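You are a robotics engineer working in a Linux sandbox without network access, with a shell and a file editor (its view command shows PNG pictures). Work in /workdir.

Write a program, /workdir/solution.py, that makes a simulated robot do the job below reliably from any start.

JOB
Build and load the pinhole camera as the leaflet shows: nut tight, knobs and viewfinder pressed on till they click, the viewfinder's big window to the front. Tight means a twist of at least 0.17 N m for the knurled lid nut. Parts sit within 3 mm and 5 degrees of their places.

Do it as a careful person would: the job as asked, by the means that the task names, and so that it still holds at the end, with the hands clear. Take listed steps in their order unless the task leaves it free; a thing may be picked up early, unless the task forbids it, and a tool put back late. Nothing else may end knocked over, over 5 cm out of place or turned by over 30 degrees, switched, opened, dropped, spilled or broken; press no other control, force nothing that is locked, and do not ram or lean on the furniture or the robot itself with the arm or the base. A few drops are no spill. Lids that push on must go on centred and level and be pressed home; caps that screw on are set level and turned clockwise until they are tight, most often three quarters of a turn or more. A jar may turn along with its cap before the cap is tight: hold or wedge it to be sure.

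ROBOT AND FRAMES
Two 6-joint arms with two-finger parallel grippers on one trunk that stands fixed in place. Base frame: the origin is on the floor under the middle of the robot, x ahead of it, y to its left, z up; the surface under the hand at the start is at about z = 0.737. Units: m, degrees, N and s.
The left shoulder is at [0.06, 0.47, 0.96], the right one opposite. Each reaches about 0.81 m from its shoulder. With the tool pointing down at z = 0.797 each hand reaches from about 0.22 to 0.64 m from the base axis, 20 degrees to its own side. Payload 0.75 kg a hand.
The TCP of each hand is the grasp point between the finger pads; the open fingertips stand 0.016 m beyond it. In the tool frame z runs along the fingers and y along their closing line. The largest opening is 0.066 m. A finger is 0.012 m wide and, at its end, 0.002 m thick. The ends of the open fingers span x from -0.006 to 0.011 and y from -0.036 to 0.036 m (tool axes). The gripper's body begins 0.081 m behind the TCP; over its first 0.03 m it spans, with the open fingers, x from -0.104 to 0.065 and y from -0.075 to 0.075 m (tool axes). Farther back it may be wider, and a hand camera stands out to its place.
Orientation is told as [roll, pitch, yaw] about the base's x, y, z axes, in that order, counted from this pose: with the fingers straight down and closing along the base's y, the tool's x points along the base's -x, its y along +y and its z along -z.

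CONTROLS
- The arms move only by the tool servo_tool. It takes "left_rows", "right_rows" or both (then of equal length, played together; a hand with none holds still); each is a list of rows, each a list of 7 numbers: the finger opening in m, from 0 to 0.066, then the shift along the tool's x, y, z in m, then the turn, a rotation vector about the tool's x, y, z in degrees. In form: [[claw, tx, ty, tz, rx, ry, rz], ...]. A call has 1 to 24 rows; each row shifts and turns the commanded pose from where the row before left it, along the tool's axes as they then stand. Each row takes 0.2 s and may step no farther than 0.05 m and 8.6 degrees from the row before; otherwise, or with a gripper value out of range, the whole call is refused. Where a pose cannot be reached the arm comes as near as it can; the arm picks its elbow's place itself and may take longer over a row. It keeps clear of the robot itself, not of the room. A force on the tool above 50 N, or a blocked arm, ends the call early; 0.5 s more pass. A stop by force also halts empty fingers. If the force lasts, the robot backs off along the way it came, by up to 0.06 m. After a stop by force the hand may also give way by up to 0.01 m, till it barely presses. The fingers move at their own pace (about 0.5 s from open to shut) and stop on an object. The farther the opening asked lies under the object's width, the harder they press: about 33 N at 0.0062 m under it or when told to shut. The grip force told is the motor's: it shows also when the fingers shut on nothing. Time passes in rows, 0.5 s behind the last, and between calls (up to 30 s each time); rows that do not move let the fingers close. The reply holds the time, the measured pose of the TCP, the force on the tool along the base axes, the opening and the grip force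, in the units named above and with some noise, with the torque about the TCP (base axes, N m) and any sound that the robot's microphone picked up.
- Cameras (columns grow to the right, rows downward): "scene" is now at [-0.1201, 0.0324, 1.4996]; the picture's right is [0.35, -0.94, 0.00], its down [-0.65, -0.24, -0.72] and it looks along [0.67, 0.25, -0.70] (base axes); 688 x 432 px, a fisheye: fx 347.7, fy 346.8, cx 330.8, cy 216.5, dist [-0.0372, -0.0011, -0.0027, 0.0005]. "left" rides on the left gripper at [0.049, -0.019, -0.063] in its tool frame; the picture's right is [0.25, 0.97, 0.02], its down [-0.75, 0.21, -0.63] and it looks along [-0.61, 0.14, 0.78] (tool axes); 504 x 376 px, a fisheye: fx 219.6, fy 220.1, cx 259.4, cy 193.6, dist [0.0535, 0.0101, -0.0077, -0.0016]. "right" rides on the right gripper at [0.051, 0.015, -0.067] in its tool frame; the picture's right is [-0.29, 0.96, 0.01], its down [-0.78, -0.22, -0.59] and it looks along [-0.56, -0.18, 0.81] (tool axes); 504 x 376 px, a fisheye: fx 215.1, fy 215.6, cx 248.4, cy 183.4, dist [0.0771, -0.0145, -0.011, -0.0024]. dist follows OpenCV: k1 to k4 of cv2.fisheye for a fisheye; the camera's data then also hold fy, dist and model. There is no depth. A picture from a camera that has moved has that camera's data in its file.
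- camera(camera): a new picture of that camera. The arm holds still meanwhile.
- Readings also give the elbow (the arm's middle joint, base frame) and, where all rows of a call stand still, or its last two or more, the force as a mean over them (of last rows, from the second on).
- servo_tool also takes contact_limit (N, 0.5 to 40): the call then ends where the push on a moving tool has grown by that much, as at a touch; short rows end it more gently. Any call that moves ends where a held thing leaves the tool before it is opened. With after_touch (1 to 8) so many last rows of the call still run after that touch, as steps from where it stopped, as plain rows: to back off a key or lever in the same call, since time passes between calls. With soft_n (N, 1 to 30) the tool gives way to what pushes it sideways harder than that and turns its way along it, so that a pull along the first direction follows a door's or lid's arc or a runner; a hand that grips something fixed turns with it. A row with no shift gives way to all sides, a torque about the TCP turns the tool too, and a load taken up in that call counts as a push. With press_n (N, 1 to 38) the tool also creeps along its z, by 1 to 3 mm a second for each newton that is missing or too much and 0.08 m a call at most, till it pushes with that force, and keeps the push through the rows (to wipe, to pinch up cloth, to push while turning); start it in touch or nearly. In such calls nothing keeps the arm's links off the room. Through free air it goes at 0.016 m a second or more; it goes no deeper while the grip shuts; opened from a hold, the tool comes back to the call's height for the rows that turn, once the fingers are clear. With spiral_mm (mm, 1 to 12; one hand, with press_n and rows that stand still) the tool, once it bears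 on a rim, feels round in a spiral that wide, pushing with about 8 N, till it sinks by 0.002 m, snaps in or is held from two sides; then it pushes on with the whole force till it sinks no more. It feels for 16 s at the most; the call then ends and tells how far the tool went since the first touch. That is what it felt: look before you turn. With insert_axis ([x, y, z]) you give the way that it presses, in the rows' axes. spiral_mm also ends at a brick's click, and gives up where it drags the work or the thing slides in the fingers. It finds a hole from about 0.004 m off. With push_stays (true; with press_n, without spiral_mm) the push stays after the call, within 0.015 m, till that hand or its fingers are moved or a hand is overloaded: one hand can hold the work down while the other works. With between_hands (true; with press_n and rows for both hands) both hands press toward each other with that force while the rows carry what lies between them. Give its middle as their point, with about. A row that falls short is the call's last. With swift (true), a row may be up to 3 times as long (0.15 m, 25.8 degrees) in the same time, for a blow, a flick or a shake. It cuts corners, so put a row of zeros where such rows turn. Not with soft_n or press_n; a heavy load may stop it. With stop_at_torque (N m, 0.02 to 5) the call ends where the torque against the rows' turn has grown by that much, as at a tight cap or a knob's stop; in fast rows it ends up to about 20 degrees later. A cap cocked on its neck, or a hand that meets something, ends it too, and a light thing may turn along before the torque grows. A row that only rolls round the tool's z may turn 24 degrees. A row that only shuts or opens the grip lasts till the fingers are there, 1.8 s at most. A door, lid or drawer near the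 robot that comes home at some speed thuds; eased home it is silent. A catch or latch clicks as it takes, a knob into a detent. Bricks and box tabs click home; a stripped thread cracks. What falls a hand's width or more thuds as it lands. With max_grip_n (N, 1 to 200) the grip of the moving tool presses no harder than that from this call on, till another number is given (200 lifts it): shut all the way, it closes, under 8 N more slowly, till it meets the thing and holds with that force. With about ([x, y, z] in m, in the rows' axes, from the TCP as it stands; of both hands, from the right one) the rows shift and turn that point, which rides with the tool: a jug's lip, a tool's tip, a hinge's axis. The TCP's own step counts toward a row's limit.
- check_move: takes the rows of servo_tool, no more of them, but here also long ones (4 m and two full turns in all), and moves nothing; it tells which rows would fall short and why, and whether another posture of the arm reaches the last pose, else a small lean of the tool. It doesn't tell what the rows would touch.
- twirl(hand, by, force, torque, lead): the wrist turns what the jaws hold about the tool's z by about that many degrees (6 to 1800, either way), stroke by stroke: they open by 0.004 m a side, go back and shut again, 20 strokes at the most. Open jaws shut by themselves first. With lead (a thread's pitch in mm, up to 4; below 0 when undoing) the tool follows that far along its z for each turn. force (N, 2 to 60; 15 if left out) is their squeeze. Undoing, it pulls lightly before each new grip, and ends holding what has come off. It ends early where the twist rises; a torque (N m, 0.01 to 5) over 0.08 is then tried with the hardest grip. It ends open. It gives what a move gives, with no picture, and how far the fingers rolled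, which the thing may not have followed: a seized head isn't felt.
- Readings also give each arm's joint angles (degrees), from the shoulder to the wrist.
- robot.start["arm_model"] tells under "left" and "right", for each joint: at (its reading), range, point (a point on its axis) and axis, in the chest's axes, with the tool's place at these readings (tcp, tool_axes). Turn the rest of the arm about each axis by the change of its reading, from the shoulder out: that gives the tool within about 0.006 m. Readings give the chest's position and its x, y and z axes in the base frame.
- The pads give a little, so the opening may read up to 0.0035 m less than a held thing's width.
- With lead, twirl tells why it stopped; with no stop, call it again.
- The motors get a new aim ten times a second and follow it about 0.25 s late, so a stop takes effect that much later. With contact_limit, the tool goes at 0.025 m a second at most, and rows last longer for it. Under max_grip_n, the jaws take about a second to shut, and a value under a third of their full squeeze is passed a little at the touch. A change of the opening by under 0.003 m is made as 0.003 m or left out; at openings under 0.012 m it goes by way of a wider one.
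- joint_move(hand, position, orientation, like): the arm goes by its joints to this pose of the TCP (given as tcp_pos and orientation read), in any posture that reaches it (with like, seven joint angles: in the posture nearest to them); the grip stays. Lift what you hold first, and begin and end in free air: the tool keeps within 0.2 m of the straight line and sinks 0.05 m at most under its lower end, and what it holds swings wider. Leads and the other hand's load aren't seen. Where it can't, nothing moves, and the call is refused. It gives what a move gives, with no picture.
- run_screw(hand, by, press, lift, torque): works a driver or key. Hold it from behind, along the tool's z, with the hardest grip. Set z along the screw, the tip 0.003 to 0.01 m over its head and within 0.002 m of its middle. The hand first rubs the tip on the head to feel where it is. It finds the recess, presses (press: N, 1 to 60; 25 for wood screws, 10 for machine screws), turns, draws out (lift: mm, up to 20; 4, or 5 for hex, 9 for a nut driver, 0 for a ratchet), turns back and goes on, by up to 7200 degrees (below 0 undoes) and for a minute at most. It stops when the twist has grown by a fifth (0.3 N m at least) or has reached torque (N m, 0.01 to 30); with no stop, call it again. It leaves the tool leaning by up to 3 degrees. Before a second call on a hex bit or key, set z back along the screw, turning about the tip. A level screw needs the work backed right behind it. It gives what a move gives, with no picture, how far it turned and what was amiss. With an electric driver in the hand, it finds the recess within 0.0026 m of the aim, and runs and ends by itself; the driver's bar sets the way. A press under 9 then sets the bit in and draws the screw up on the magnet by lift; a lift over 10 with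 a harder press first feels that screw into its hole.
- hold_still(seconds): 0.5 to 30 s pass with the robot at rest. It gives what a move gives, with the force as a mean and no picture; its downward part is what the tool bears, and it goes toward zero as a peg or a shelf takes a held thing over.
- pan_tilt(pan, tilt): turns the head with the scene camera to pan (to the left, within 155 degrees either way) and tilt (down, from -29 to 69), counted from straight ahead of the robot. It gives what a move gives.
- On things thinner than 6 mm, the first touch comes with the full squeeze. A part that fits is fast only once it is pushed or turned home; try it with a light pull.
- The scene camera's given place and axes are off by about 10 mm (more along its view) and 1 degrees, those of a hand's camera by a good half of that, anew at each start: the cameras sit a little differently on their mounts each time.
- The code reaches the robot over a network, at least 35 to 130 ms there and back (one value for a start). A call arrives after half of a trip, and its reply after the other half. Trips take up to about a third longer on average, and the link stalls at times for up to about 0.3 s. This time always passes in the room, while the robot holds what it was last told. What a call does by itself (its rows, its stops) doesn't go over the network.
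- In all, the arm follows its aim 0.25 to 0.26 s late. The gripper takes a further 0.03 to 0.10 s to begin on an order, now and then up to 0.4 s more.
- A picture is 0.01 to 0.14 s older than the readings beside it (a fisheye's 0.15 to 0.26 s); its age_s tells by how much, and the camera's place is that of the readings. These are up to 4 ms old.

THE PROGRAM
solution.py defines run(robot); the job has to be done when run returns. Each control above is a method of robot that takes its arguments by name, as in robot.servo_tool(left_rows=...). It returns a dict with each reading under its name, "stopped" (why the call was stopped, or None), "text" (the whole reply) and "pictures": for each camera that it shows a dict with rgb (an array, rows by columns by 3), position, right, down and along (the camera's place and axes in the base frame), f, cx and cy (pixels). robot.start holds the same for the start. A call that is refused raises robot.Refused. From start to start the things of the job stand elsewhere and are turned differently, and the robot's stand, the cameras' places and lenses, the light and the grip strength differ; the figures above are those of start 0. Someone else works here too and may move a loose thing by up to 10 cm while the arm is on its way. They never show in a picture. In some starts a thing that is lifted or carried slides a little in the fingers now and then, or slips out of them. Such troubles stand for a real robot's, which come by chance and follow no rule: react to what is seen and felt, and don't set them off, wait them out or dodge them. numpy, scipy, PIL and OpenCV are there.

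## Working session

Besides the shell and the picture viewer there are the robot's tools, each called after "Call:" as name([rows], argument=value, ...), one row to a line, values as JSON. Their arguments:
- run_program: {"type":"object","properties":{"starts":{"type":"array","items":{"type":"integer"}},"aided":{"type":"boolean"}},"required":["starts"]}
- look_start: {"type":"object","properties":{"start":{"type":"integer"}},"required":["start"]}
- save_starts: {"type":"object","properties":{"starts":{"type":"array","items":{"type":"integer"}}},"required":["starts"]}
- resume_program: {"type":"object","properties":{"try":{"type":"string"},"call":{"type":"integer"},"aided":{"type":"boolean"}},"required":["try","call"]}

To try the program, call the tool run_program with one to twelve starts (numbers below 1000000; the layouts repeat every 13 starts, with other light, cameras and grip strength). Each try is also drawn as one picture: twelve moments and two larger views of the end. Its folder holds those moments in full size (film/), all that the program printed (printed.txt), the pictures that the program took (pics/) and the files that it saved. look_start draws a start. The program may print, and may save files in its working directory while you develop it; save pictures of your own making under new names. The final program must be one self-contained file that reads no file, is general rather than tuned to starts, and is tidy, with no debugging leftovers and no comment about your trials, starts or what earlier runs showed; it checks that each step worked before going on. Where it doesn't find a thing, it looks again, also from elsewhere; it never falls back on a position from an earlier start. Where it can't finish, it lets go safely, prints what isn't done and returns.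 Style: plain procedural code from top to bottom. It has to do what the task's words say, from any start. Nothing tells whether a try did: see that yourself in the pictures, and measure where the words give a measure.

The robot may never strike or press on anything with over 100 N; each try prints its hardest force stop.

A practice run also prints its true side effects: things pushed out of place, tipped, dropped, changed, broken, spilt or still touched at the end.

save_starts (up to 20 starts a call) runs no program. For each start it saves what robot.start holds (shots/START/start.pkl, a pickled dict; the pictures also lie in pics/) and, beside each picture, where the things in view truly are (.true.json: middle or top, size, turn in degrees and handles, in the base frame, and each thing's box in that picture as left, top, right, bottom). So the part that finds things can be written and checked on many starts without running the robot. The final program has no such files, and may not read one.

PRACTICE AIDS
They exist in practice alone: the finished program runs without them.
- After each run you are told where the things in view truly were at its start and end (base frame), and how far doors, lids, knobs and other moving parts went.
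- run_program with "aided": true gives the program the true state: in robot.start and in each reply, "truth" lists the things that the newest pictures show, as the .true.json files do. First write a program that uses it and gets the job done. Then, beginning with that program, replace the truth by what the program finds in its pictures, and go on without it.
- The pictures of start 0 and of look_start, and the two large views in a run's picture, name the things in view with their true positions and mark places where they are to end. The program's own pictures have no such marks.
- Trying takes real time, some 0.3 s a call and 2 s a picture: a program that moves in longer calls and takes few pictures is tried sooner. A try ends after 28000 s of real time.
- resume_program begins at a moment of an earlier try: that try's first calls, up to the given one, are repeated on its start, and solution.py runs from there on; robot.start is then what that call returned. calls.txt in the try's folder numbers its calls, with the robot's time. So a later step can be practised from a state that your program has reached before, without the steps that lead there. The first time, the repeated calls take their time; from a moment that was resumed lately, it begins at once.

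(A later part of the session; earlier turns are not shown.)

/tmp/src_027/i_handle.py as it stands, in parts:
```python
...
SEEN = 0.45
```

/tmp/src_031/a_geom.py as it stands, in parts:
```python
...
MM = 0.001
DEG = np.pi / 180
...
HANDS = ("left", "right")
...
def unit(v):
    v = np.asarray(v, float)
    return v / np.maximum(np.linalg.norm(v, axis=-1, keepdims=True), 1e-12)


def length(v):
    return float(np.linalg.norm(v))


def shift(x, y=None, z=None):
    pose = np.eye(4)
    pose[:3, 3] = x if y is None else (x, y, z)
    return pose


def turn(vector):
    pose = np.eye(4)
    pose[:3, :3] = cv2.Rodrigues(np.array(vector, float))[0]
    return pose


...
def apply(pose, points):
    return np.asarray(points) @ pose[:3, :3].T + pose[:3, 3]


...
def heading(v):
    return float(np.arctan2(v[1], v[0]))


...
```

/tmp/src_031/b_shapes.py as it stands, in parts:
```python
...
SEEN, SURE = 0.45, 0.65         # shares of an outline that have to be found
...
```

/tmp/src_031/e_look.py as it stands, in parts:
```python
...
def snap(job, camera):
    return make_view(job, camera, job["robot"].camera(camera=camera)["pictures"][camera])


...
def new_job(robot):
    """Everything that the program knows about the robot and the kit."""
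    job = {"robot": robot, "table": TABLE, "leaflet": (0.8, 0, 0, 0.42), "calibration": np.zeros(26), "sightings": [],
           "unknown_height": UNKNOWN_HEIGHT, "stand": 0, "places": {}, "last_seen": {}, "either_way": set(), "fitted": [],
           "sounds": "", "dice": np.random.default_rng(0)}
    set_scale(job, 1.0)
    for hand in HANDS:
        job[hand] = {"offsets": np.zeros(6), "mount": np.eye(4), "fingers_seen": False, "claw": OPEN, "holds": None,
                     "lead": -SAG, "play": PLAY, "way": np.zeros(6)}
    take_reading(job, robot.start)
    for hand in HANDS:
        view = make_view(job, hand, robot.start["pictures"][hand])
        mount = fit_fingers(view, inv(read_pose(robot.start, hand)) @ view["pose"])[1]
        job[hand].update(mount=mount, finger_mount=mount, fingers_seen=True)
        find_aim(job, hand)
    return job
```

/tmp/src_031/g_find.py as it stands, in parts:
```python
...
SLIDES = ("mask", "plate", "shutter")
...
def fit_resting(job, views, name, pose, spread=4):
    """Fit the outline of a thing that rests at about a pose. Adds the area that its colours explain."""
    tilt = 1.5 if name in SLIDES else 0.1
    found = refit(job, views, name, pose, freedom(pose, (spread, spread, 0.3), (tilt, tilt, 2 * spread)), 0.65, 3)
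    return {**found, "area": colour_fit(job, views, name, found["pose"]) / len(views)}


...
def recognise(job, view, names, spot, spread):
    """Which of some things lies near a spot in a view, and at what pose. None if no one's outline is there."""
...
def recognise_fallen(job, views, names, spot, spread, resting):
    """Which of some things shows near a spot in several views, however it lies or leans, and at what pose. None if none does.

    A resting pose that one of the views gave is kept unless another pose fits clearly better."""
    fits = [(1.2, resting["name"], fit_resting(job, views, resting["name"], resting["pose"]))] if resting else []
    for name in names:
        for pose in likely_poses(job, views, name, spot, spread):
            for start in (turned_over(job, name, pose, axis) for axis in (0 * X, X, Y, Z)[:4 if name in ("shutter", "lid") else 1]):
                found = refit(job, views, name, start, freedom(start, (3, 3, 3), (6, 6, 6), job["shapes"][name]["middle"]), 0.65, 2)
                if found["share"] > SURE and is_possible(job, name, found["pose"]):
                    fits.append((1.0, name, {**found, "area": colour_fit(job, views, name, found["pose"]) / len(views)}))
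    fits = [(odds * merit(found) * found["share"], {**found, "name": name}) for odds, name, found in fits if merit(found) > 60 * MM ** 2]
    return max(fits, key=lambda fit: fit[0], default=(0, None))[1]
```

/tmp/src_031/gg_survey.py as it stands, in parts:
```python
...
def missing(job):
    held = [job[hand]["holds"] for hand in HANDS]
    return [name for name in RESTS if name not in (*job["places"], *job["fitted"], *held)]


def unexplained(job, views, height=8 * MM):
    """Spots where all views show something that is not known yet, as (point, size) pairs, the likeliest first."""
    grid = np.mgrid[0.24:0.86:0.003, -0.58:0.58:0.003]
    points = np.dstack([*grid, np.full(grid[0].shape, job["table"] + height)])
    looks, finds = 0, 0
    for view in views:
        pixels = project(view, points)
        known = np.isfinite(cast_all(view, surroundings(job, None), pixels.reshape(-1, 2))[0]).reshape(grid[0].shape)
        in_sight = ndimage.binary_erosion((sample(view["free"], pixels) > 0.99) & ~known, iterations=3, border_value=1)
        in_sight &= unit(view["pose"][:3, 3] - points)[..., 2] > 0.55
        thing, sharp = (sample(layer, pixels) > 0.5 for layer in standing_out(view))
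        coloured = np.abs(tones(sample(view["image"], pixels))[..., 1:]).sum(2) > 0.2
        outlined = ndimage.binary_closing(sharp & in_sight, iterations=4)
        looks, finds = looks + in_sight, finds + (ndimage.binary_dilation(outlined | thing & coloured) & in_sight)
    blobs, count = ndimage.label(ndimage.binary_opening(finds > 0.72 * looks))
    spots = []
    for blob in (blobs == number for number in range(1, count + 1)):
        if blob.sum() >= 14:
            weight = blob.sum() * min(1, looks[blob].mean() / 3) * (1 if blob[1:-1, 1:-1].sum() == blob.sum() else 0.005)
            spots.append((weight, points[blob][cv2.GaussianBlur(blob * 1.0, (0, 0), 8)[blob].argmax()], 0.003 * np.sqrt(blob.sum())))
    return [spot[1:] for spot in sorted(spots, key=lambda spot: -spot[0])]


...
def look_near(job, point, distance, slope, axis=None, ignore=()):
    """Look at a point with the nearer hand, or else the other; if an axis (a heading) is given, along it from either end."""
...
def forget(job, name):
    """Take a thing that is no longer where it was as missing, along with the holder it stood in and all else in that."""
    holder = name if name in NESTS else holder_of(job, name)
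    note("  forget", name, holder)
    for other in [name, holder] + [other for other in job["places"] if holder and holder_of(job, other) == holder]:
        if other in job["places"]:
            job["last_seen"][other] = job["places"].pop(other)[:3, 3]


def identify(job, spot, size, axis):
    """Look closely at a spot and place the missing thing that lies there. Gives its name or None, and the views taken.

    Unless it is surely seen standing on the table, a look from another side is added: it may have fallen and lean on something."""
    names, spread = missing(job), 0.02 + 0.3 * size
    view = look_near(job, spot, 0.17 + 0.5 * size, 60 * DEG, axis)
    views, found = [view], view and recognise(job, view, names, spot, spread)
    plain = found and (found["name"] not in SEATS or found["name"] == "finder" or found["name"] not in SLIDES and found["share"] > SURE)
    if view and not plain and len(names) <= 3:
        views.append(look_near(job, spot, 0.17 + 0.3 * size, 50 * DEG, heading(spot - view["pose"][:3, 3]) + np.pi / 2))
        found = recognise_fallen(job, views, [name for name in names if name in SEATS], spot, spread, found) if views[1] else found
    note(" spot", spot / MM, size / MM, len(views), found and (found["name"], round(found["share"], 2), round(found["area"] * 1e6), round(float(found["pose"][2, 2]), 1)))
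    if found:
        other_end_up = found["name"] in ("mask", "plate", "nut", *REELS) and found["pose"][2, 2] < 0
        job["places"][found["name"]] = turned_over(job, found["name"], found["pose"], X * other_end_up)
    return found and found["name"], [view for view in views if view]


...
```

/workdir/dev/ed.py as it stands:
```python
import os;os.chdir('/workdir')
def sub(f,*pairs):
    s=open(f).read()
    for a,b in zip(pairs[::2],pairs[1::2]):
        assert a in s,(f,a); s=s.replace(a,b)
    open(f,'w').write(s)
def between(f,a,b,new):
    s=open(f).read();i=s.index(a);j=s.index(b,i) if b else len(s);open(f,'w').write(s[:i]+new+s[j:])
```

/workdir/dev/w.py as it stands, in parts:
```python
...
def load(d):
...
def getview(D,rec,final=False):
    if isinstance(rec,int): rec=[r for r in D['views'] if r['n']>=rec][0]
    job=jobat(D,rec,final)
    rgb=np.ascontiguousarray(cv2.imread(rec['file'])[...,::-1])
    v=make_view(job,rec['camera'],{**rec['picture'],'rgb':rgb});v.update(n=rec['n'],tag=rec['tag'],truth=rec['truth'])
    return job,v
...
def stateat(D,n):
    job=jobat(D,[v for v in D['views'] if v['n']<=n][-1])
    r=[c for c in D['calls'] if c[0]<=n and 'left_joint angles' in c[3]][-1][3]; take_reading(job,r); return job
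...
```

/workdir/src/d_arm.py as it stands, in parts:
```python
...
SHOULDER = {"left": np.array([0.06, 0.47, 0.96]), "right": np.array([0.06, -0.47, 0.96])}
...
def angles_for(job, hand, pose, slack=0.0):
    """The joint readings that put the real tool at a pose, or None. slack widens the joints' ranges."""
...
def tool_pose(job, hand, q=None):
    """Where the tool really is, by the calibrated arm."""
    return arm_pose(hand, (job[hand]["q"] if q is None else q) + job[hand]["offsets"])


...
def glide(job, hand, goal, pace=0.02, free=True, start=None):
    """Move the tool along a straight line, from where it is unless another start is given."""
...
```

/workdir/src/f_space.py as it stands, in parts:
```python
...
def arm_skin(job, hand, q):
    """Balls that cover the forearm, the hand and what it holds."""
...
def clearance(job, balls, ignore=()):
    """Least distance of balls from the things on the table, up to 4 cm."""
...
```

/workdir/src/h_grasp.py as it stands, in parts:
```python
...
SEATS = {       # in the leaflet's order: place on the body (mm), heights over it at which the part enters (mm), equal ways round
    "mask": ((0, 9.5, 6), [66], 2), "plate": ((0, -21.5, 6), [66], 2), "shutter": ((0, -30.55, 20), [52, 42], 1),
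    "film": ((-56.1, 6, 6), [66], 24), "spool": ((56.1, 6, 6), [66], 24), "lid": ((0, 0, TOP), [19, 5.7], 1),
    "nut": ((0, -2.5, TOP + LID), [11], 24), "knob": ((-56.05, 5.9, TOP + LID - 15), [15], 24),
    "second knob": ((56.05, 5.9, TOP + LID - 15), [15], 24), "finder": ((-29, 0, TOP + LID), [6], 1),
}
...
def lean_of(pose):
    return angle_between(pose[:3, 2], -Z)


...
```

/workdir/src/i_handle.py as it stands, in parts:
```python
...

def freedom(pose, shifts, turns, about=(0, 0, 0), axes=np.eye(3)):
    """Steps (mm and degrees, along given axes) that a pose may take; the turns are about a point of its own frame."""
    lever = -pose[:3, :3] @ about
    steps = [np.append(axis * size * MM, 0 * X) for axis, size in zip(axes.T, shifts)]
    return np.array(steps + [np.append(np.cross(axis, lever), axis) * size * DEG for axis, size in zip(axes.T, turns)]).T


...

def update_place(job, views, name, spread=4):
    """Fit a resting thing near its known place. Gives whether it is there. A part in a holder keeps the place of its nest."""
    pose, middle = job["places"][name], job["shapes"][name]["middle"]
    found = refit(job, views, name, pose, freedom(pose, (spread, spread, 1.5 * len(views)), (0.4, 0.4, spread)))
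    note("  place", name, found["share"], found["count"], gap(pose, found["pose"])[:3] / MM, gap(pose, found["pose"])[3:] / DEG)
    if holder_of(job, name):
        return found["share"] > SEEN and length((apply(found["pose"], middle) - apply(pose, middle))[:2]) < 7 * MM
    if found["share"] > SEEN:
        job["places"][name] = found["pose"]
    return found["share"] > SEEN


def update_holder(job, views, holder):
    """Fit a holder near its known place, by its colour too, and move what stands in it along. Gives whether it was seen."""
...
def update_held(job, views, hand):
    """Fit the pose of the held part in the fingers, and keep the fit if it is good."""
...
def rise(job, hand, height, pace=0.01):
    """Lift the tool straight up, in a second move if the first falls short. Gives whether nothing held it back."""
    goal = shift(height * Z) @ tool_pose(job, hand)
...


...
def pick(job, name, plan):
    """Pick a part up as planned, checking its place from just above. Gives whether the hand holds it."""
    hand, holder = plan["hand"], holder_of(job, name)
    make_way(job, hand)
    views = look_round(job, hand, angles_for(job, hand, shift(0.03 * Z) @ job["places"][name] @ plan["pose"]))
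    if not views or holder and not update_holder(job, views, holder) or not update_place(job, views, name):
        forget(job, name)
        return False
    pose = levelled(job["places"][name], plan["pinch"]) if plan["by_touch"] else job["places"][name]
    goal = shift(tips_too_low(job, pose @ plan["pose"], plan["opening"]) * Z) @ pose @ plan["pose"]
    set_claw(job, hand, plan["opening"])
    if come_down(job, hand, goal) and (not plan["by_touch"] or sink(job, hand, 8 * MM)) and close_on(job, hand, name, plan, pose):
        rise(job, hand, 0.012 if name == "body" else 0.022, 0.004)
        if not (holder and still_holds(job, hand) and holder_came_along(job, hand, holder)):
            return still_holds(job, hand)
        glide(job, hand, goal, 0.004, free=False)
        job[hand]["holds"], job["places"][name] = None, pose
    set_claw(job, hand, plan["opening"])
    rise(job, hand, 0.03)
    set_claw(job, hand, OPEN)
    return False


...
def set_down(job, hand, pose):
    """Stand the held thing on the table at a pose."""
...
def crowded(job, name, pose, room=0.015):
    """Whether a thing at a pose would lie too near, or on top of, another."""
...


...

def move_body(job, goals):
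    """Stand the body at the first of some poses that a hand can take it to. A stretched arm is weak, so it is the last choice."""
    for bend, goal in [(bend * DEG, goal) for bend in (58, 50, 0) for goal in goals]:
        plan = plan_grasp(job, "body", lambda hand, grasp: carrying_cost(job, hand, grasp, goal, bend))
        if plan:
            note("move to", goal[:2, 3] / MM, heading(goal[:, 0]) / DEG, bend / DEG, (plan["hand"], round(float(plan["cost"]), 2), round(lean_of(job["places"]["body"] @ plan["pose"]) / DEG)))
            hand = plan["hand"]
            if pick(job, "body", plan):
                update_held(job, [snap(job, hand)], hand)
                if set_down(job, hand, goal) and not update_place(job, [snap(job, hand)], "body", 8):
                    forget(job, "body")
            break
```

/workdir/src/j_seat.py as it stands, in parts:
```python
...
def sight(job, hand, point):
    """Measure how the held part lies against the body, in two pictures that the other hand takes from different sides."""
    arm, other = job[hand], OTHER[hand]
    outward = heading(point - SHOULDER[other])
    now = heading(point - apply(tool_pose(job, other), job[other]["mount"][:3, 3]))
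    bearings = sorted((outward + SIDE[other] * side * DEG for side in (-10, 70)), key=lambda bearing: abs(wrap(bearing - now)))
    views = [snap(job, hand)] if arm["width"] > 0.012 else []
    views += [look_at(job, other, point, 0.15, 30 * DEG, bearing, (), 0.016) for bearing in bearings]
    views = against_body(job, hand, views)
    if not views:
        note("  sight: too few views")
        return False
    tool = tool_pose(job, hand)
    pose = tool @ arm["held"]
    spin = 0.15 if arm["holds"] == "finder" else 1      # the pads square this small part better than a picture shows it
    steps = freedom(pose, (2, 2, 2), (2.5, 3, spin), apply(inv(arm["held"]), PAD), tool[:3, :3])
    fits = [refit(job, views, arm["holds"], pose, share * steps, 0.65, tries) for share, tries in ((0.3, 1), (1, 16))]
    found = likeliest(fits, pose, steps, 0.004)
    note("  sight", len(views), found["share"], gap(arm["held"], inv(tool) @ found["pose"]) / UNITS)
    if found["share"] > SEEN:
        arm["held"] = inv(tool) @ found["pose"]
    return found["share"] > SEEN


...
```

```bash
cd /workdir && cp -r src /tmp/src_032 && python3 - <<'E'
exec(open('dev/ed.py').read())
sub('src/i_handle.py',
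'''        rise(job, hand, 0.012 if name == "body" else 0.022, 0.004)
''','''        rise(job, hand, 0.022 * (name != "body"), 0.004)
''',
'''def move_body(job, goals):''','''def drag_for(job, hand):
    """The free step over the table that brings the held body nearest to where its arm is strong enough to lift it."""
    tool = tool_pose(job, hand)
    body, inward = tool @ job[hand]["held"], (SHOULDER[hand] - tool[:3, 3]) * (1, 1, 0)
    room, steps = min(0.012, clearance(job, arm_skin(job, hand, job[hand]["q"])) - MM), [0 * X]
    for side in range(-75, 76, 15):
        for step in np.arange(0.02, 0.25, 0.02)[:, None] * apply(turn(Z * side * DEG), unit(inward)):
            q = angles_for(job, hand, shift(step) @ tool)
            if q is None or crowded(job, "body", shift(step) @ body, room) or clearance(job, arm_skin(job, hand, q)) < room:
                break
            steps.append(step)
    return min(steps, key=lambda step: max(length(inward - step), STRONG_REACH) + 0.2 * length(step))


def move_body(job, goals):''',
'''                update_held(job, [snap(job, hand)], hand)
                if set_down(job, hand, goal) and''','''                note("  drag", drag_for(job, hand) / MM, length((tool_pose(job, hand)[:3, 3] - SHOULDER[hand])[:2]))
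                glide(job, hand, shift(drag_for(job, hand) + 0.01 * Z) @ tool_pose(job, hand), 0.008, start=shift(0.01 * Z) @ tool_pose(job, hand))
                rise(job, hand, 0.012 + job["table"] - (tool_pose(job, hand) @ job[hand]["held"])[2, 3], 0.004)
                update_held(job, [snap(job, hand)], hand)
                if set_down(job, hand, goal) and''')
sub('src/i_handle.py','''def freedom(pose''','''STRONG_REACH = 0.57             # from its shoulder, up to which an arm lifts the body with ease


def freedom(pose''')
E
cat > dev/t_drag.py <<'E'
exec(open('/workdir/dev/w.py').read())
note=lambda *a:None
for d in sorted(sum([glob.glob('/workdir/runs/%s_start*'%r) for r in sys.argv[1:]],[]),key=lambda d:int(d.split('start')[-1])%13):
    if not os.path.exists(d+'/dev.pkl'): continue
    D=load(d);N=D['notes']
    c=[l for l in N if 'held body' in l]
    if not c: continue
    n=int(c[0].split()[0]); job=stateat(D,n);hand=[h for h in HANDS if job[h]['holds']][0]
    t=time.time();s=drag_for(job,hand);p=tool_pose(job,hand)[:3,3]-SHOULDER[hand]
    print(int(d.split('start')[-1])%13,d.split('/')[-1],hand,round(job['scale'],2),round(length(p[:2]),2),'->',round(length((p+s)[:2]),2),np.round(s[:2]/MM),round(lean_of(tool_pose(job,hand))/DEG),np.round(job[hand]['q'][1:3]/DEG),np.round(angles_for(job,hand,shift(s)@tool_pose(job,hand),.1)[1:3]/DEG),sum('its limit' in l or 'blocked' in l for l in N),round(time.time()-t,1))
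E
python3 dev/t_drag.py 030 031 032
```

```text
0 032_start65 left 1.06 0.53 -> 0.53 [0. 0.] 1 [43. 66.] [43. 66.] 0 0.2
1 032_start66 left 1.0 0.52 -> 0.52 [0. 0.] 1 [39. 73.] [39. 73.] 0 0.1
2 031_start54 right 1.06 0.46 -> 0.46 [0. 0.] 1 [29. 90.] [29. 90.] 0 0.1
3 031_start55 left 1.01 0.64 -> 0.56 [-75.  27.] 21 [55. 45.] [37. 79.] 1 0.1
3 032_start68 left 1.0 0.64 -> 0.56 [-75.  27.] 44 [51. 61.] [36. 90.] 0 0.1
4 032_start69 left 1.06 0.61 -> 0.57 [-33.  23.] 22 [45. 63.] [37. 78.] 0 0.1
5 031_start44 left 0.96 0.66 -> 0.56 [-118.   24.] 29 [54. 52.] [34. 90.] 0 0.1
5 031_start57 left 0.96 0.66 -> 0.56 [-118.   24.] 29 [54. 51.] [34. 90.] 0 0.1
5 032_start70 left 0.96 0.67 -> 0.56 [-118.   23.] 38 [51. 59.] [32. 95.] 0 0.1
6 031_start58 left 1.04 0.52 -> 0.52 [0. 0.] 1 [43. 68.] [43. 68.] 0 0.1
6 032_start71 left 1.04 0.53 -> 0.53 [0. 0.] 1 [42. 67.] [42. 67.] 0 0.1
7 030_start59 right 1.07 0.7 -> 0.56 [-125.  -64.] 37 [57. 47.] [31. 98.] 2 0.1
7 031_start59 right 1.07 0.69 -> 0.56 [-125.  -64.] 37 [56. 49.] [31. 98.] 9 0.1
8 031_start60 left 0.99 0.65 -> 0.57 [-66.  45.] 22 [56. 47.] [38. 81.] 0 0.1
8 032_start60 left 0.99 0.65 -> 0.57 [-66.  45.] 29 [50. 60.] [35. 89.] 0 0.1
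9 031_start48 left 0.96 0.65 -> 0.57 [-64.  48.] 21 [57. 42.] [38. 78.] 0 0.1
9 031_start61 left 0.96 0.65 -> 0.56 [-61.  79.] 23 [56. 44.] [34. 85.] 0 0.1
9 032_start74 left 0.96 0.65 -> 0.57 [-39.  92.] 30 [50. 57.] [34. 88.] 0 0.1
10 031_start62 left 1.01 0.61 -> 0.57 [-32.  25.] 15 [51. 51.] [41. 69.] 0 0.1
10 032_start75 left 1.01 0.56 -> 0.56 [0. 0.] 7 [44. 65.] [44. 65.] 0 0.0
11 031_start63 right 1.01 0.33 -> 0.33 [0. 0.] 1 [ 11. 122.] [ 11. 122.] 0 0.1
11 032_start76 right 1.0 0.41 -> 0.41 [0. 0.] 0 [ 23. 104.] [ 23. 104.] 0 0.2
12 031_start64 right 1.03 0.55 -> 0.55 [0. 0.] 1 [49. 55.] [49. 55.] 1 0.1
```

```bash
cd /workdir && python3 - <<'E'
exec(open('dev/ed.py').read())
sub('src/gg_survey.py',
'''(1 if blob[1:-1, 1:-1].sum() == blob.sum() else 0.005)
            spots.append((weight, points[blob][cv2.GaussianBlur(blob * 1.0, (0, 0), 8)[blob].argmax()], 0.003 * np.sqrt(blob.sum())))''',
'''(1 if blob[:-1, 1:-1].sum() == blob.sum() else 0.005)
            middle = points[blob][ndimage.gaussian_filter(blob * 1.0, 8, mode="constant")[blob].argmax()]
            spots.append((weight, middle, 0.003 * np.sqrt(blob.sum())))''')
E
cat > dev/t_blobs.py <<'E'
exec(open('/workdir/dev/w.py').read())
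note=lambda *a:None
for d in sorted(sum([glob.glob('/workdir/runs/%s_start*'%r) for r in sys.argv[1:]],[]),key=lambda d:int(d.split('start')[-1])%13):
    if not os.path.exists(d+'/dev.pkl'): continue
    D=load(d);N=D['notes']
    n=int([l for l in N if ' spot ' in l][0].split()[0]); m=int([l for l in N if ' survey ' in l][0].split()[0])
    recs=[r for r in D['views'] if r['n']<n][-8:]
    views=[getview(D,r)[1] for r in recs]; job=stateat(D,m+6)
    print(d.split('/')[-1],missing(job),[(np.round(s[:2]/MM).astype(int).tolist(),int(z/MM)) for s,z in unexplained(job,views)[:8]])
E
python3 dev/t_blobs.py 031 032
```

```text
032_start65 [] [([603, -250], 38), ([600, 335], 30), ([456, 50], 30), ([615, -121], 15), ([474, 35], 15), ([429, -1], 16), ([585, 203], 12), ([441, 128], 14)]
032_start66 [] [([609, -268], 34), ([681, 272], 27), ([441, 104], 20), ([672, 305], 13), ([720, 254], 12), ([765, 89], 11)]
031_start54 [] [([588, -190], 32), ([714, 203], 30), ([768, 155], 29), ([507, -229], 18), ([594, -94], 11), ([762, 224], 14), ([822, -565], 43)]
031_start55 [] [([489, 293], 36), ([564, -37], 17), ([792, -67], 24), ([609, 53], 13), ([819, 368], 18), ([681, -208], 13), ([585, -43], 11)]
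032_start68 [] [([489, 290], 31), ([789, -64], 32), ([648, -163], 18), ([570, -34], 17), ([675, -220], 11), ([555, -73], 11), ([630, 50], 12), ([591, -55], 11)]
032_start69 [] [([687, 278], 43), ([804, 218], 39), ([483, -121], 21), ([813, -163], 31), ([393, -28], 12), ([714, -553], 97), ([249, -565], 23)]
031_start44 [] [([663, 35], 34), ([516, -217], 15), ([834, -121], 21), ([837, 338], 21), ([570, 125], 12), ([681, 134], 12), ([810, -562], 62), ([645, -571], 33)]
031_start57 [] [([690, 17], 13), ([567, 125], 14), ([837, 332], 18), ([834, -433], 16), ([672, 104], 12), ([801, -562], 87)]
032_start70 [] [([660, 41], 25), ([570, 125], 15), ([690, 29], 16), ([519, -226], 13), ([837, 338], 14), ([699, -565], 37)]
031_start58 [] [([666, 137], 33), ([582, -199], 31), ([693, -259], 24), ([816, 335], 35), ([738, -265], 22), ([528, 389], 20), ([633, 305], 15), ([555, 173], 17)]
032_start71 [] [([579, -193], 31), ([513, 419], 36), ([828, -526], 41), ([573, 212], 21), ([813, 335], 30), ([609, 53], 17), ([735, -274], 18), ([804, -277], 17)]
031_start59 [] [([585, 329], 27), ([390, -16], 27), ([678, 38], 20), ([654, 143], 15), ([600, -235], 15), ([699, 113], 19), ([588, -190], 15), ([789, -139], 18)]
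031_start60 [] [([687, 65], 43), ([789, -82], 37), ([510, 395], 23), ([837, -550], 19), ([507, 350], 16), ([657, 128], 17), ([420, -562], 123)]
032_start60 [] [([678, 113], 49), ([792, -85], 26), ([510, 395], 20), ([831, -556], 23), ([504, 344], 15), ([414, -562], 120)]
031_start48 [] [([813, -43], 34), ([654, 359], 34), ([660, 29], 26), ([747, -271], 14), ([252, -169], 18), ([588, -265], 12), ([843, 353], 11)]
031_start61 [] [([651, 362], 27), ([507, -553], 29), ([477, -229], 11), ([660, -283], 13), ([657, 23], 12), ([816, -49], 14), ([669, 41], 13), ([672, 182], 11)]
032_start74 [] [([648, 344], 23), ([579, -265], 18), ([834, -418], 21), ([840, -40], 15), ([645, 11], 12), ([675, 5], 11)]
031_start62 [] [([681, -307], 16), ([825, 260], 26), ([804, -175], 17), ([795, -556], 15), ([423, 158], 11)]
032_start75 [] [([813, -175], 20), ([825, -541], 19), ([537, 239], 18), ([540, 257], 14), ([510, -166], 14)]
031_start63 [] [([591, 236], 18), ([426, -316], 16), ([786, 215], 28), ([501, -94], 16), ([405, -274], 19), ([834, -247], 19), ([546, -388], 11)]
032_start76 [] [([597, 212], 43), ([498, -112], 21), ([543, -385], 16), ([483, -322], 24), ([513, -265], 16), ([516, -301], 13)]
031_start64 [] [([768, 362], 59), ([567, 206], 16), ([495, 200], 13), ([627, -337], 17)]
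```

```bash
cd /workdir && python3 - <<'E'
exec(open('dev/ed.py').read())
sub('src/gg_survey.py',
'''    plain = found and (found["name"] not in SEATS or found["name"] == "finder" or found["name"] not in SLIDES and found["share"] > SURE)
    if view and not plain and len(names) <= 3:
        views.append(look_near(job, spot, 0.17 + 0.3 * size, 50 * DEG, heading(spot - view["pose"][:3, 3]) + np.pi / 2))
        found = recognise_fallen(job, views, [name for name in names if name in SEATS], spot, spread, found) if views[1] else found
''','''    plain = found and (found["name"] not in SEATS or found["name"] not in SLIDES and found["share"] > SURE)
    if view and not plain and len(names) <= 3:
        views.append(look_near(job, spot, 0.17 + 0.3 * size, 50 * DEG, heading(spot - view["pose"][:3, 3]) + np.pi / 2))
        if views[1]:
            resting = [fit for fit in (found, recognise(job, views[1], names, spot, spread)) if fit]
            parts = [name for name in names if name in SEATS and not (found and name == found["name"] == "finder")]
            found = recognise_fallen(job, views, parts, spot, spread, resting)
''',
'''    note("  forget", name, holder)
''','''    note("  forget", name, holder)
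    job["forgotten"].append(name)
''')
sub('src/g_find.py',
'''    A resting pose that one of the views gave is kept unless another pose fits clearly better."""
    fits = [(1.2, resting["name"], fit_resting(job, views, resting["name"], resting["pose"]))] if resting else []
''','''    The best of some resting poses that single views gave is kept unless another pose fits clearly better."""
    fits = [(1.2, fit["name"], fit_resting(job, views, fit["name"], fit["pose"])) for fit in resting]
''')
sub('src/e_look.py','''"sounds": "", "dice"''','''"forgotten": [], "sounds": "", "dice"''')
sub('src/i_handle.py',
'''def update_place(job, views, name, spread=4):''','''def update_place(job, views, name, spread=4, enough=SEEN):''',
'''    if found["share"] > SEEN:
        job["places"][name] = found["pose"]
    return found["share"] > SEEN
''','''    if found["share"] > enough:
        job["places"][name] = found["pose"]
    return found["share"] > enough
''',
'''    if not views or holder and not update_holder(job, views, holder) or not update_place(job, views, name):
''','''    enough = max(SEEN, SURE - 0.04 * max(1, job["forgotten"].count(name)))
    if not views or holder and not update_holder(job, views, holder) or not update_place(job, views, name, 4, enough):
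''')
E
cat src/j_seat.py; ./n 032_65 236 300 | cut -c1-160
```

```text
# ---------------------------------------------------------------- guiding a held part into its seat

def likeliest(fits, pose, steps, weight):
    """The best of some fits, counting against each how many steps it lies from the expected pose."""
    return max(fits, key=lambda fit: fit["share"] - weight * length(np.linalg.solve(steps, gap(pose, fit["pose"]))) ** 2)


def body_in(job, view):
    """The body's pose as one view shows it, or None."""
    body = job["places"]["body"]
    steps = freedom(body, (3, 3, 2), (0.5, 0.5, 2), TOP * MM * Z)
    close_by = fit_edges([view], job["shapes"]["body"], body, steps, surroundings(job, "body"), (4, 3, 2))
    found = likeliest([refit(job, [view], "body", body, steps), close_by], body, steps, 0.006)
    return found["pose"] if found["share"] > SEEN and found["count"] * found["share"] > 70 else None


def against_body(job, hand, views):
    """Place the body by some views, and shift each view so that it agrees with that place. Needs two views that show it.

    If none of two or more does, the body is taken as missing."""
    before = job["places"]["body"]
    seen = [(view, body) for view in views if view for body in [body_in(job, view)] if body is not None]
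    if not seen and sum(view is not None for view in views) > 1:
        forget(job, "body")
    if len(seen) < 2:
        return []
    weights = [10 if view["camera"] == hand else 1 for view, _ in seen]
    job["places"]["body"] = moved(before, np.average([gap(before, body) for _, body in seen], 0, weights))
    return [{**view, "pose": job["places"]["body"] @ inv(body) @ view["pose"]} for view, body in seen]


def sight(job, hand, point):
    """Measure how the held part lies against the body, in two pictures that the other hand takes from different sides."""
    arm, other = job[hand], OTHER[hand]
    outward = heading(point - SHOULDER[other])
    now = heading(point - apply(tool_pose(job, other), job[other]["mount"][:3, 3]))
    bearings = sorted((outward + SIDE[other] * side * DEG for side in (-10, 70)), key=lambda bearing: abs(wrap(bearing - now)))
    views = [snap(job, hand)] if arm["width"] > 0.012 else []
    views += [look_at(job, other, point, 0.15, 30 * DEG, bearing, (), 0.016) for bearing in bearings]
    views = against_body(job, hand, views)
    if not views:
        note("  sight: too few views")
        return False
    tool = tool_pose(job, hand)
    pose = tool @ arm["held"]
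    spin = 0.15 if arm["holds"] == "finder" else 1      # the pads square this small part better than a picture shows it
    steps = freedom(pose, (2, 2, 2), (2.5, 3, spin), apply(inv(arm["held"]), PAD), tool[:3, :3])
    fits = [refit(job, views, arm["holds"], pose, share * steps, 0.65, tries) for share, tries in ((0.3, 1), (1, 16))]
    found = likeliest(fits, pose, steps, 0.004)
    note("  sight", len(views), found["share"], gap(arm["held"], inv(tool) @ found["pose"]) / UNITS)
    if found["share"] > SEEN:
        arm["held"] = inv(tool) @ found["pose"]
    return found["share"] > SEEN


def tool_for(job, hand, seat, height):
    """The tool pose that holds the part at a height over its seat."""
    return job["places"]["body"] @ shift(height * Z) @ seat @ inv(job[hand]["held"])


def rub(job, hand, goal, point, spread, depth, tries=10):
    """Bear lightly on what is under a point of the tool and rub about till it has sunk by a depth. Gives whether it has."""
    sink(job, hand, landing(job, hand, goal, point)[0] + depth + 2.3 * MM)
    for attempt in range(tries + 1):
        height, miss, slopes = landing(job, hand, goal, point)
        note("   rub", height / MM, (miss / UNITS)[[0, 1, 5]], job[hand]["torques"][1])
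        if height < -depth or attempt == tries:
            return height < -depth
        step = wrist_step(slopes, miss + job["dice"].uniform(-1.7, 1.7, 6) * spread * (1 + attempt / 10) * (1, 1, 0, 0, 0, 20))
        step += np.sign(step) * job["dice"].uniform(0.1 * DEG, 0.35 * DEG, 6)
        step[1] = -(height + depth + 2.3 * MM + 0.2 * MM * attempt) / slopes[2, 1]
        drive(job, hand, [job[hand]["q"] + step], joints=step != 0, free=False)


def feel_in(job, hand, goal, point, spread):
    """Land the held part on the mouth of its seat a few times till it drops in. Gives whether it did.

    A reel swivels in the fingers when its foot is dragged, so it is rubbed less."""
    rubs = 2 if job[hand]["holds"] in REELS else 8
    for number in range(3):
        aim = moved(goal, job["dice"].normal(size=6) * spread * min(0.4 + number, 2) * (1, 1, 0, 0, 0, 5))
        settle(job, hand, aim, point, 0.5 * MM, 6 * MM, 3 * MM, 18)
        note("   hover", landing(job, hand, goal, point)[0] / MM, landing(job, hand, goal, point)[1] / UNITS)
        if rub(job, hand, aim, point, spread, 2.2 * MM, rubs):
            return True
        sink(job, hand, landing(job, hand, goal, point)[0] - 6 * MM)
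    return False


def off_seat(job, hand, seat):
    """The step from its seat to where the held part is, in the body's axes."""
    return gap(seat, inv(job["places"]["body"]) @ tool_pose(job, hand) @ job[hand]["held"])


def clicked(job):
    """Whether the part in work has been heard to click home, and not to pop out since."""
    return max(job["sounds"].rfind("snap"), job["sounds"].rfind("click")) > job["sounds"].rfind("pop")


def enter(job, hand, seat):
    """Carry the held part to its seat, or lift it out of that, and get its foot in. Gives whether it is seen or heard to be in."""
    arm, name = job[hand], job[hand]["holds"]
    entries = np.array(SEATS[name][1]) * job["scale"] * MM
    mouth = apply(job["places"]["body"], seat[:3, 3] + (entries[0] + 0.008) * Z)
    job["sounds"] = ""
    for attempt in range(4):
        off = off_seat(job, hand, seat)
        if length(off[:2]) < 0.015 and not rise(job, hand, entries[0] + 0.012 - off[2]) and name == "nut":
            return relax(job, hand)                     # its thread has caught already
        make_way(job, hand)
        if not travel(job, hand, angles_for(job, hand, tool_for(job, hand, seat, entries[0] + 0.014), 5 * DEG)) or not still_holds(job, hand):
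            break
        settle(job, hand, tool_for(job, hand, seat, entries[0]), arm["held"][:3, 3], 3 * MM, 11 * MM, 4 * MM)
        if sight(job, hand, mouth):
            if best_seating(job, hand, name, grasp_of(job, hand), 5 * DEG)[1] is None:
                break
            settle(job, hand, tool_for(job, hand, seat, entries[0]), arm["held"][:3, 3], 2 * MM, 10 * MM, 4 * MM)
            if all(feel_in(job, hand, tool_for(job, hand, seat, entry), arm["held"][:3, 3], (0.3 + 0.2 * attempt) * MM) for entry in entries):
                sink(job, hand, off_seat(job, hand, seat)[2] - entries[-1] + 7 * MM)
                if name in PRESSED_ON and clicked(job) or seen_in(job, hand, seat, mouth, entries[-1]):
                    return True
        if "body" not in job["places"] or attempt == 3:
            forget(job, "body")
            break
    return False


def seen_in(job, hand, seat, mouth, entry):
    """Whether a new look shows the held part in line with its seat and well below the height at which it enters."""
    sight(job, hand, mouth)
    if "body" not in job["places"] or not still_holds(job, hand):
        return False
    off = off_seat(job, hand, seat)
    note("  entered", off / UNITS, entry / MM)
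    return length(off[:2]) < 4 * MM and length(off[3:5]) < 6 * DEG and off[2] < entry - min(3.5 * MM, 0.3 * entry)


def lower(job, hand, seat, height):
    """Slide the held part down to a height over its seat, rubbing where it sticks. Gives whether it got there."""
    start = off_seat(job, hand, seat)[2]
    for level in np.linspace(start, height, int(abs(start - height) / 0.011) + 2)[1:]:
        glide(job, hand, tool_for(job, hand, seat, level), 0.003, free=False)
        note("  lower", level / MM, off_seat(job, hand, seat) / UNITS, job[hand]["torques"][1])
        if off_seat(job, hand, seat)[2] > level + 5 * MM:
            if not rub(job, hand, tool_for(job, hand, seat, level + 5 * MM), job[hand]["held"][:3, 3], 0.5 * MM, 0):
                return False
    return True


def touch_top(job, hand, name, tool):
    """Set the fingertips lightly on a part that was let go in its seat. Gives their pose if the part were just too high."""
    top = np.array(SEATS[name][0]) * job["scale"] * MM + (job["shapes"][name]["high"] + 3.5 * MM) * Z
    aside = 16 * MM * np.sign(apply(inv(job["places"]["body"]), SHOULDER[hand])[0]) * X * (name == "mask")
    lowest = PAD - 5 * MM * np.clip(6 * tool[2, 0], -1, 1) * X
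    goal = shift(apply(job["places"]["body"], top + aside) - apply(tool, lowest)) @ tool
    glide(job, hand, shift(7 * MM * Z) @ goal, 0.004, free=False)
    settle(job, hand, goal, PAD, MM, 6 * MM, 4 * MM, 6)
    sink(job, hand, landing(job, hand, goal, PAD)[0] + 4 * MM)
    return goal


def press(job, hand, most):
    """Push straight down with the fingertips, harder and harder, till something clicks or a force is read. Then ease off."""
    arm = job[hand]
    start = arm["aim_q"]
    lead = -arm_jacobian(hand, arm["q"] + arm["offsets"], PAD)[2] / STIFFNESS
    for force in range(3, most + 6, 3):
        went = send(job, hand, [start + lead * force] * 3, 0.006)
        note("   press", force, job["reading"].get(hand + "_mean force"), apply(inv(job["places"]["body"]) @ tool_pose(job, hand), PAD) / MM)
        if clicked(job) or not went or job["reading"][hand + "_mean force"][2] > most:
            break
    send(job, hand, [start + lead] * 3, 0.006)


def below_stud(job, hand):
    """How far the fingertips have to rise to be well clear of the body's stud."""
    return job["table"] + 0.09 * job["scale"] + 0.018 - apply(tool_pose(job, hand), PAD)[2]


def stays_over_body(job, hand):
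    """Check the body's place from where a hand is. If it has gone, find it and return the hand over it. Gives whether it is there."""
    if update_place(job, [snap(job, hand)], "body"):
        return True
    over = inv(job["places"]["body"]) @ tool_pose(job, hand)
    forget(job, "body")
    back = bring_body(job) and make_way(job, hand) and travel(job, hand, angles_for(job, hand, job["places"]["body"] @ over, 5 * DEG))
    return back and update_place(job, [snap(job, hand)], "body")


def tamp(job, hand, name, tool):
    """Push a part that was let go in its seat down with the fingertips. Gives by how much its top is felt to be too high."""
    set_claw(job, hand, 0 if name in SLIDES else 0.014)
    for leeway, force in ((0, 0), (MM, 0), (MM, 12)):
        goal = touch_top(job, hand, name, tool)
        if force:
            press(job, hand, force)
        if landing(job, hand, goal, PAD)[0] > leeway:
            rub(job, hand, goal, PAD, MM, -leeway, 6)
        proud = landing(job, hand, goal, PAD)[0] - leeway
        note("  tamp", proud / MM)
        rise(job, hand, max(0.02, below_stud(job, hand)))
        if proud <= 0:
            break
    set_claw(job, hand, OPEN)
    return proud


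def drop_in(job, hand, seat, drop):
    """Lower a slide or a reel that has entered, let it go just over its seat and see that it is down."""
    arm, name = job[hand], job[hand]["holds"]
    if not lower(job, hand, seat, drop + 2 * MM):
        return False
    tool = tool_for(job, hand, seat, drop)
    if name in REELS:
        settle(job, hand, tool, apply(arm["held"], job["shapes"][name]["high"] * Z), 0.5 * MM, MM, 2 * MM)
    let_go(job, hand, max(0.02, below_stud(job, hand)))
    if not stays_over_body(job, hand) or name in job["places"]:
        return False
    proud = tamp(job, hand, name, tool)
    if proud > 0:
        job["places"][name] = job["places"]["body"] @ shift((proud + 4.5 * MM) * Z) @ seat
    return proud <= 0


def lay_on(job, hand, seat):
    """Let the lid, once it has entered, down onto the rim, or the nut onto its thread, and leave it there."""
    height, tries = (6.5 * MM, 3) if job[hand]["holds"] == "nut" else (3.3 * MM, 10)
    if rub(job, hand, tool_for(job, hand, seat, height), job[hand]["held"][:3, 3], 0.5 * MM, 0, tries) or job[hand]["holds"] == "nut":
        let_go(job, hand)
    return not job[hand]["holds"]


UNITS = np.repeat([MM, DEG], 3)
236 place body 0.803 728 [0.1 0.2 -0.1] [0.1 0 0]
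236 FITTED plate TRUE off [0.2 -0.2 -0.1] yaw 0 tilt 0
238 way round shutter [0 1]
240 way round shutter [0 2]
240 fetch shutter ('left', 0.05, 0)
244 place slide holder 0.922 390 [0 0 0] [0 0 0]
244 holder moved [-0.3 -0.7 0.3 0 0.1 0]
244 place shutter 0.817 285 [0.2 -0.1 -2.2] [-0.2 0 -0.8]
247 down 0.977 [0.9 0.1]
249 closed shutter 3.2 4.23 [0.4 0.6 0.5]
251 came along 0.977 83 0.599 15.1
251 seat shutter left True 0
260 sight 2 0.874 [1.1 -0.2 0 -0.2 0.3 0.5]
263 hover 5.34 [0.1 -0.5 0 -0.8 -0.1 -0.2]
264 rub -7.13 [0.7 0.6 -0.3] -2.28
267 STRAINED left [-0.2 -6.5 -1.2]
267 hover 11.8 [-0.3 -1.2 0 0 -0.5 -0.2]
268 rub 11.7 [-0.6 0.6 -0.1] -10.6
269 rub 11.6 [-0.1 0.7 0.2] -9.12
270 rub 11.6 [-0.6 0 0] -8
271 rub 11.2 [0.5 -1.2 -1.2] -7.51
272 rub 11.2 [-1.1 -1 0.1] -9.93
273 rub 11.5 [0.3 -0.5 -0.5] -8.07
274 rub 11 [2.3 0.5 -0.8] -7.56
275 rub 11.4 [-0.9 -0.3 -0.5] -8.79
276 rub 11.2 [0.5 -1.1 0.7] -6.63
278 STRAINED left [-0.1 -4.4 -5.2]
278 hover 11.3 [-0.1 -1.5 0 -0.2 -0.8 0.2]
279 rub 11.4 [-0.8 -1.2 0] -6.93
280 rub 11.2 [-0.6 -0.4 -0.2] -7.51
281 rub 11.2 [0.8 -0.1 -0.1] -5.47
282 rub 11.5 [-1.2 -0.4 -0.5] -8.9
283 rub 11.1 [0.8 -0.2 0.3] -6.41
284 rub 11.3 [-1.4 0.5 -0.2] -8.77
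285 rub 11.2 [2.1 1.2 0.6] -6.43
286 rub 11.1 [1.9 0.4 0.2] -7.82
287 rub 11.2 [-2 -0.2 -1.1] -9.76
289 STRAINED left [0.3 -2.7 -4.5]
289 hover 11.3 [0.2 -0.8 0 -0.3 -0.6 -0.2]
290 rub 11.3 [0.3 -0.8 -0.2] -5.64
291 rub 11.2 [-0.7 -0.3 0.2] -8.1
292 rub 11.2 [-0.6 -0.1 -0.5] -7.51
293 rub 11.1 [2 0.2 -0.5] -6.26
294 rub 11.3 [-1.1 -0.7 0.2] -8.06
295 rub 11.3 [-1 -0.6 0.5] -7.36
296 rub 11 [2.2 0.2 -0.5] -6.92
297 rub 11.1 [-0.9 -0.9 -0.3] -8.88
298 rub 10.9 [1.7 0.5 0.5] -8.13
```

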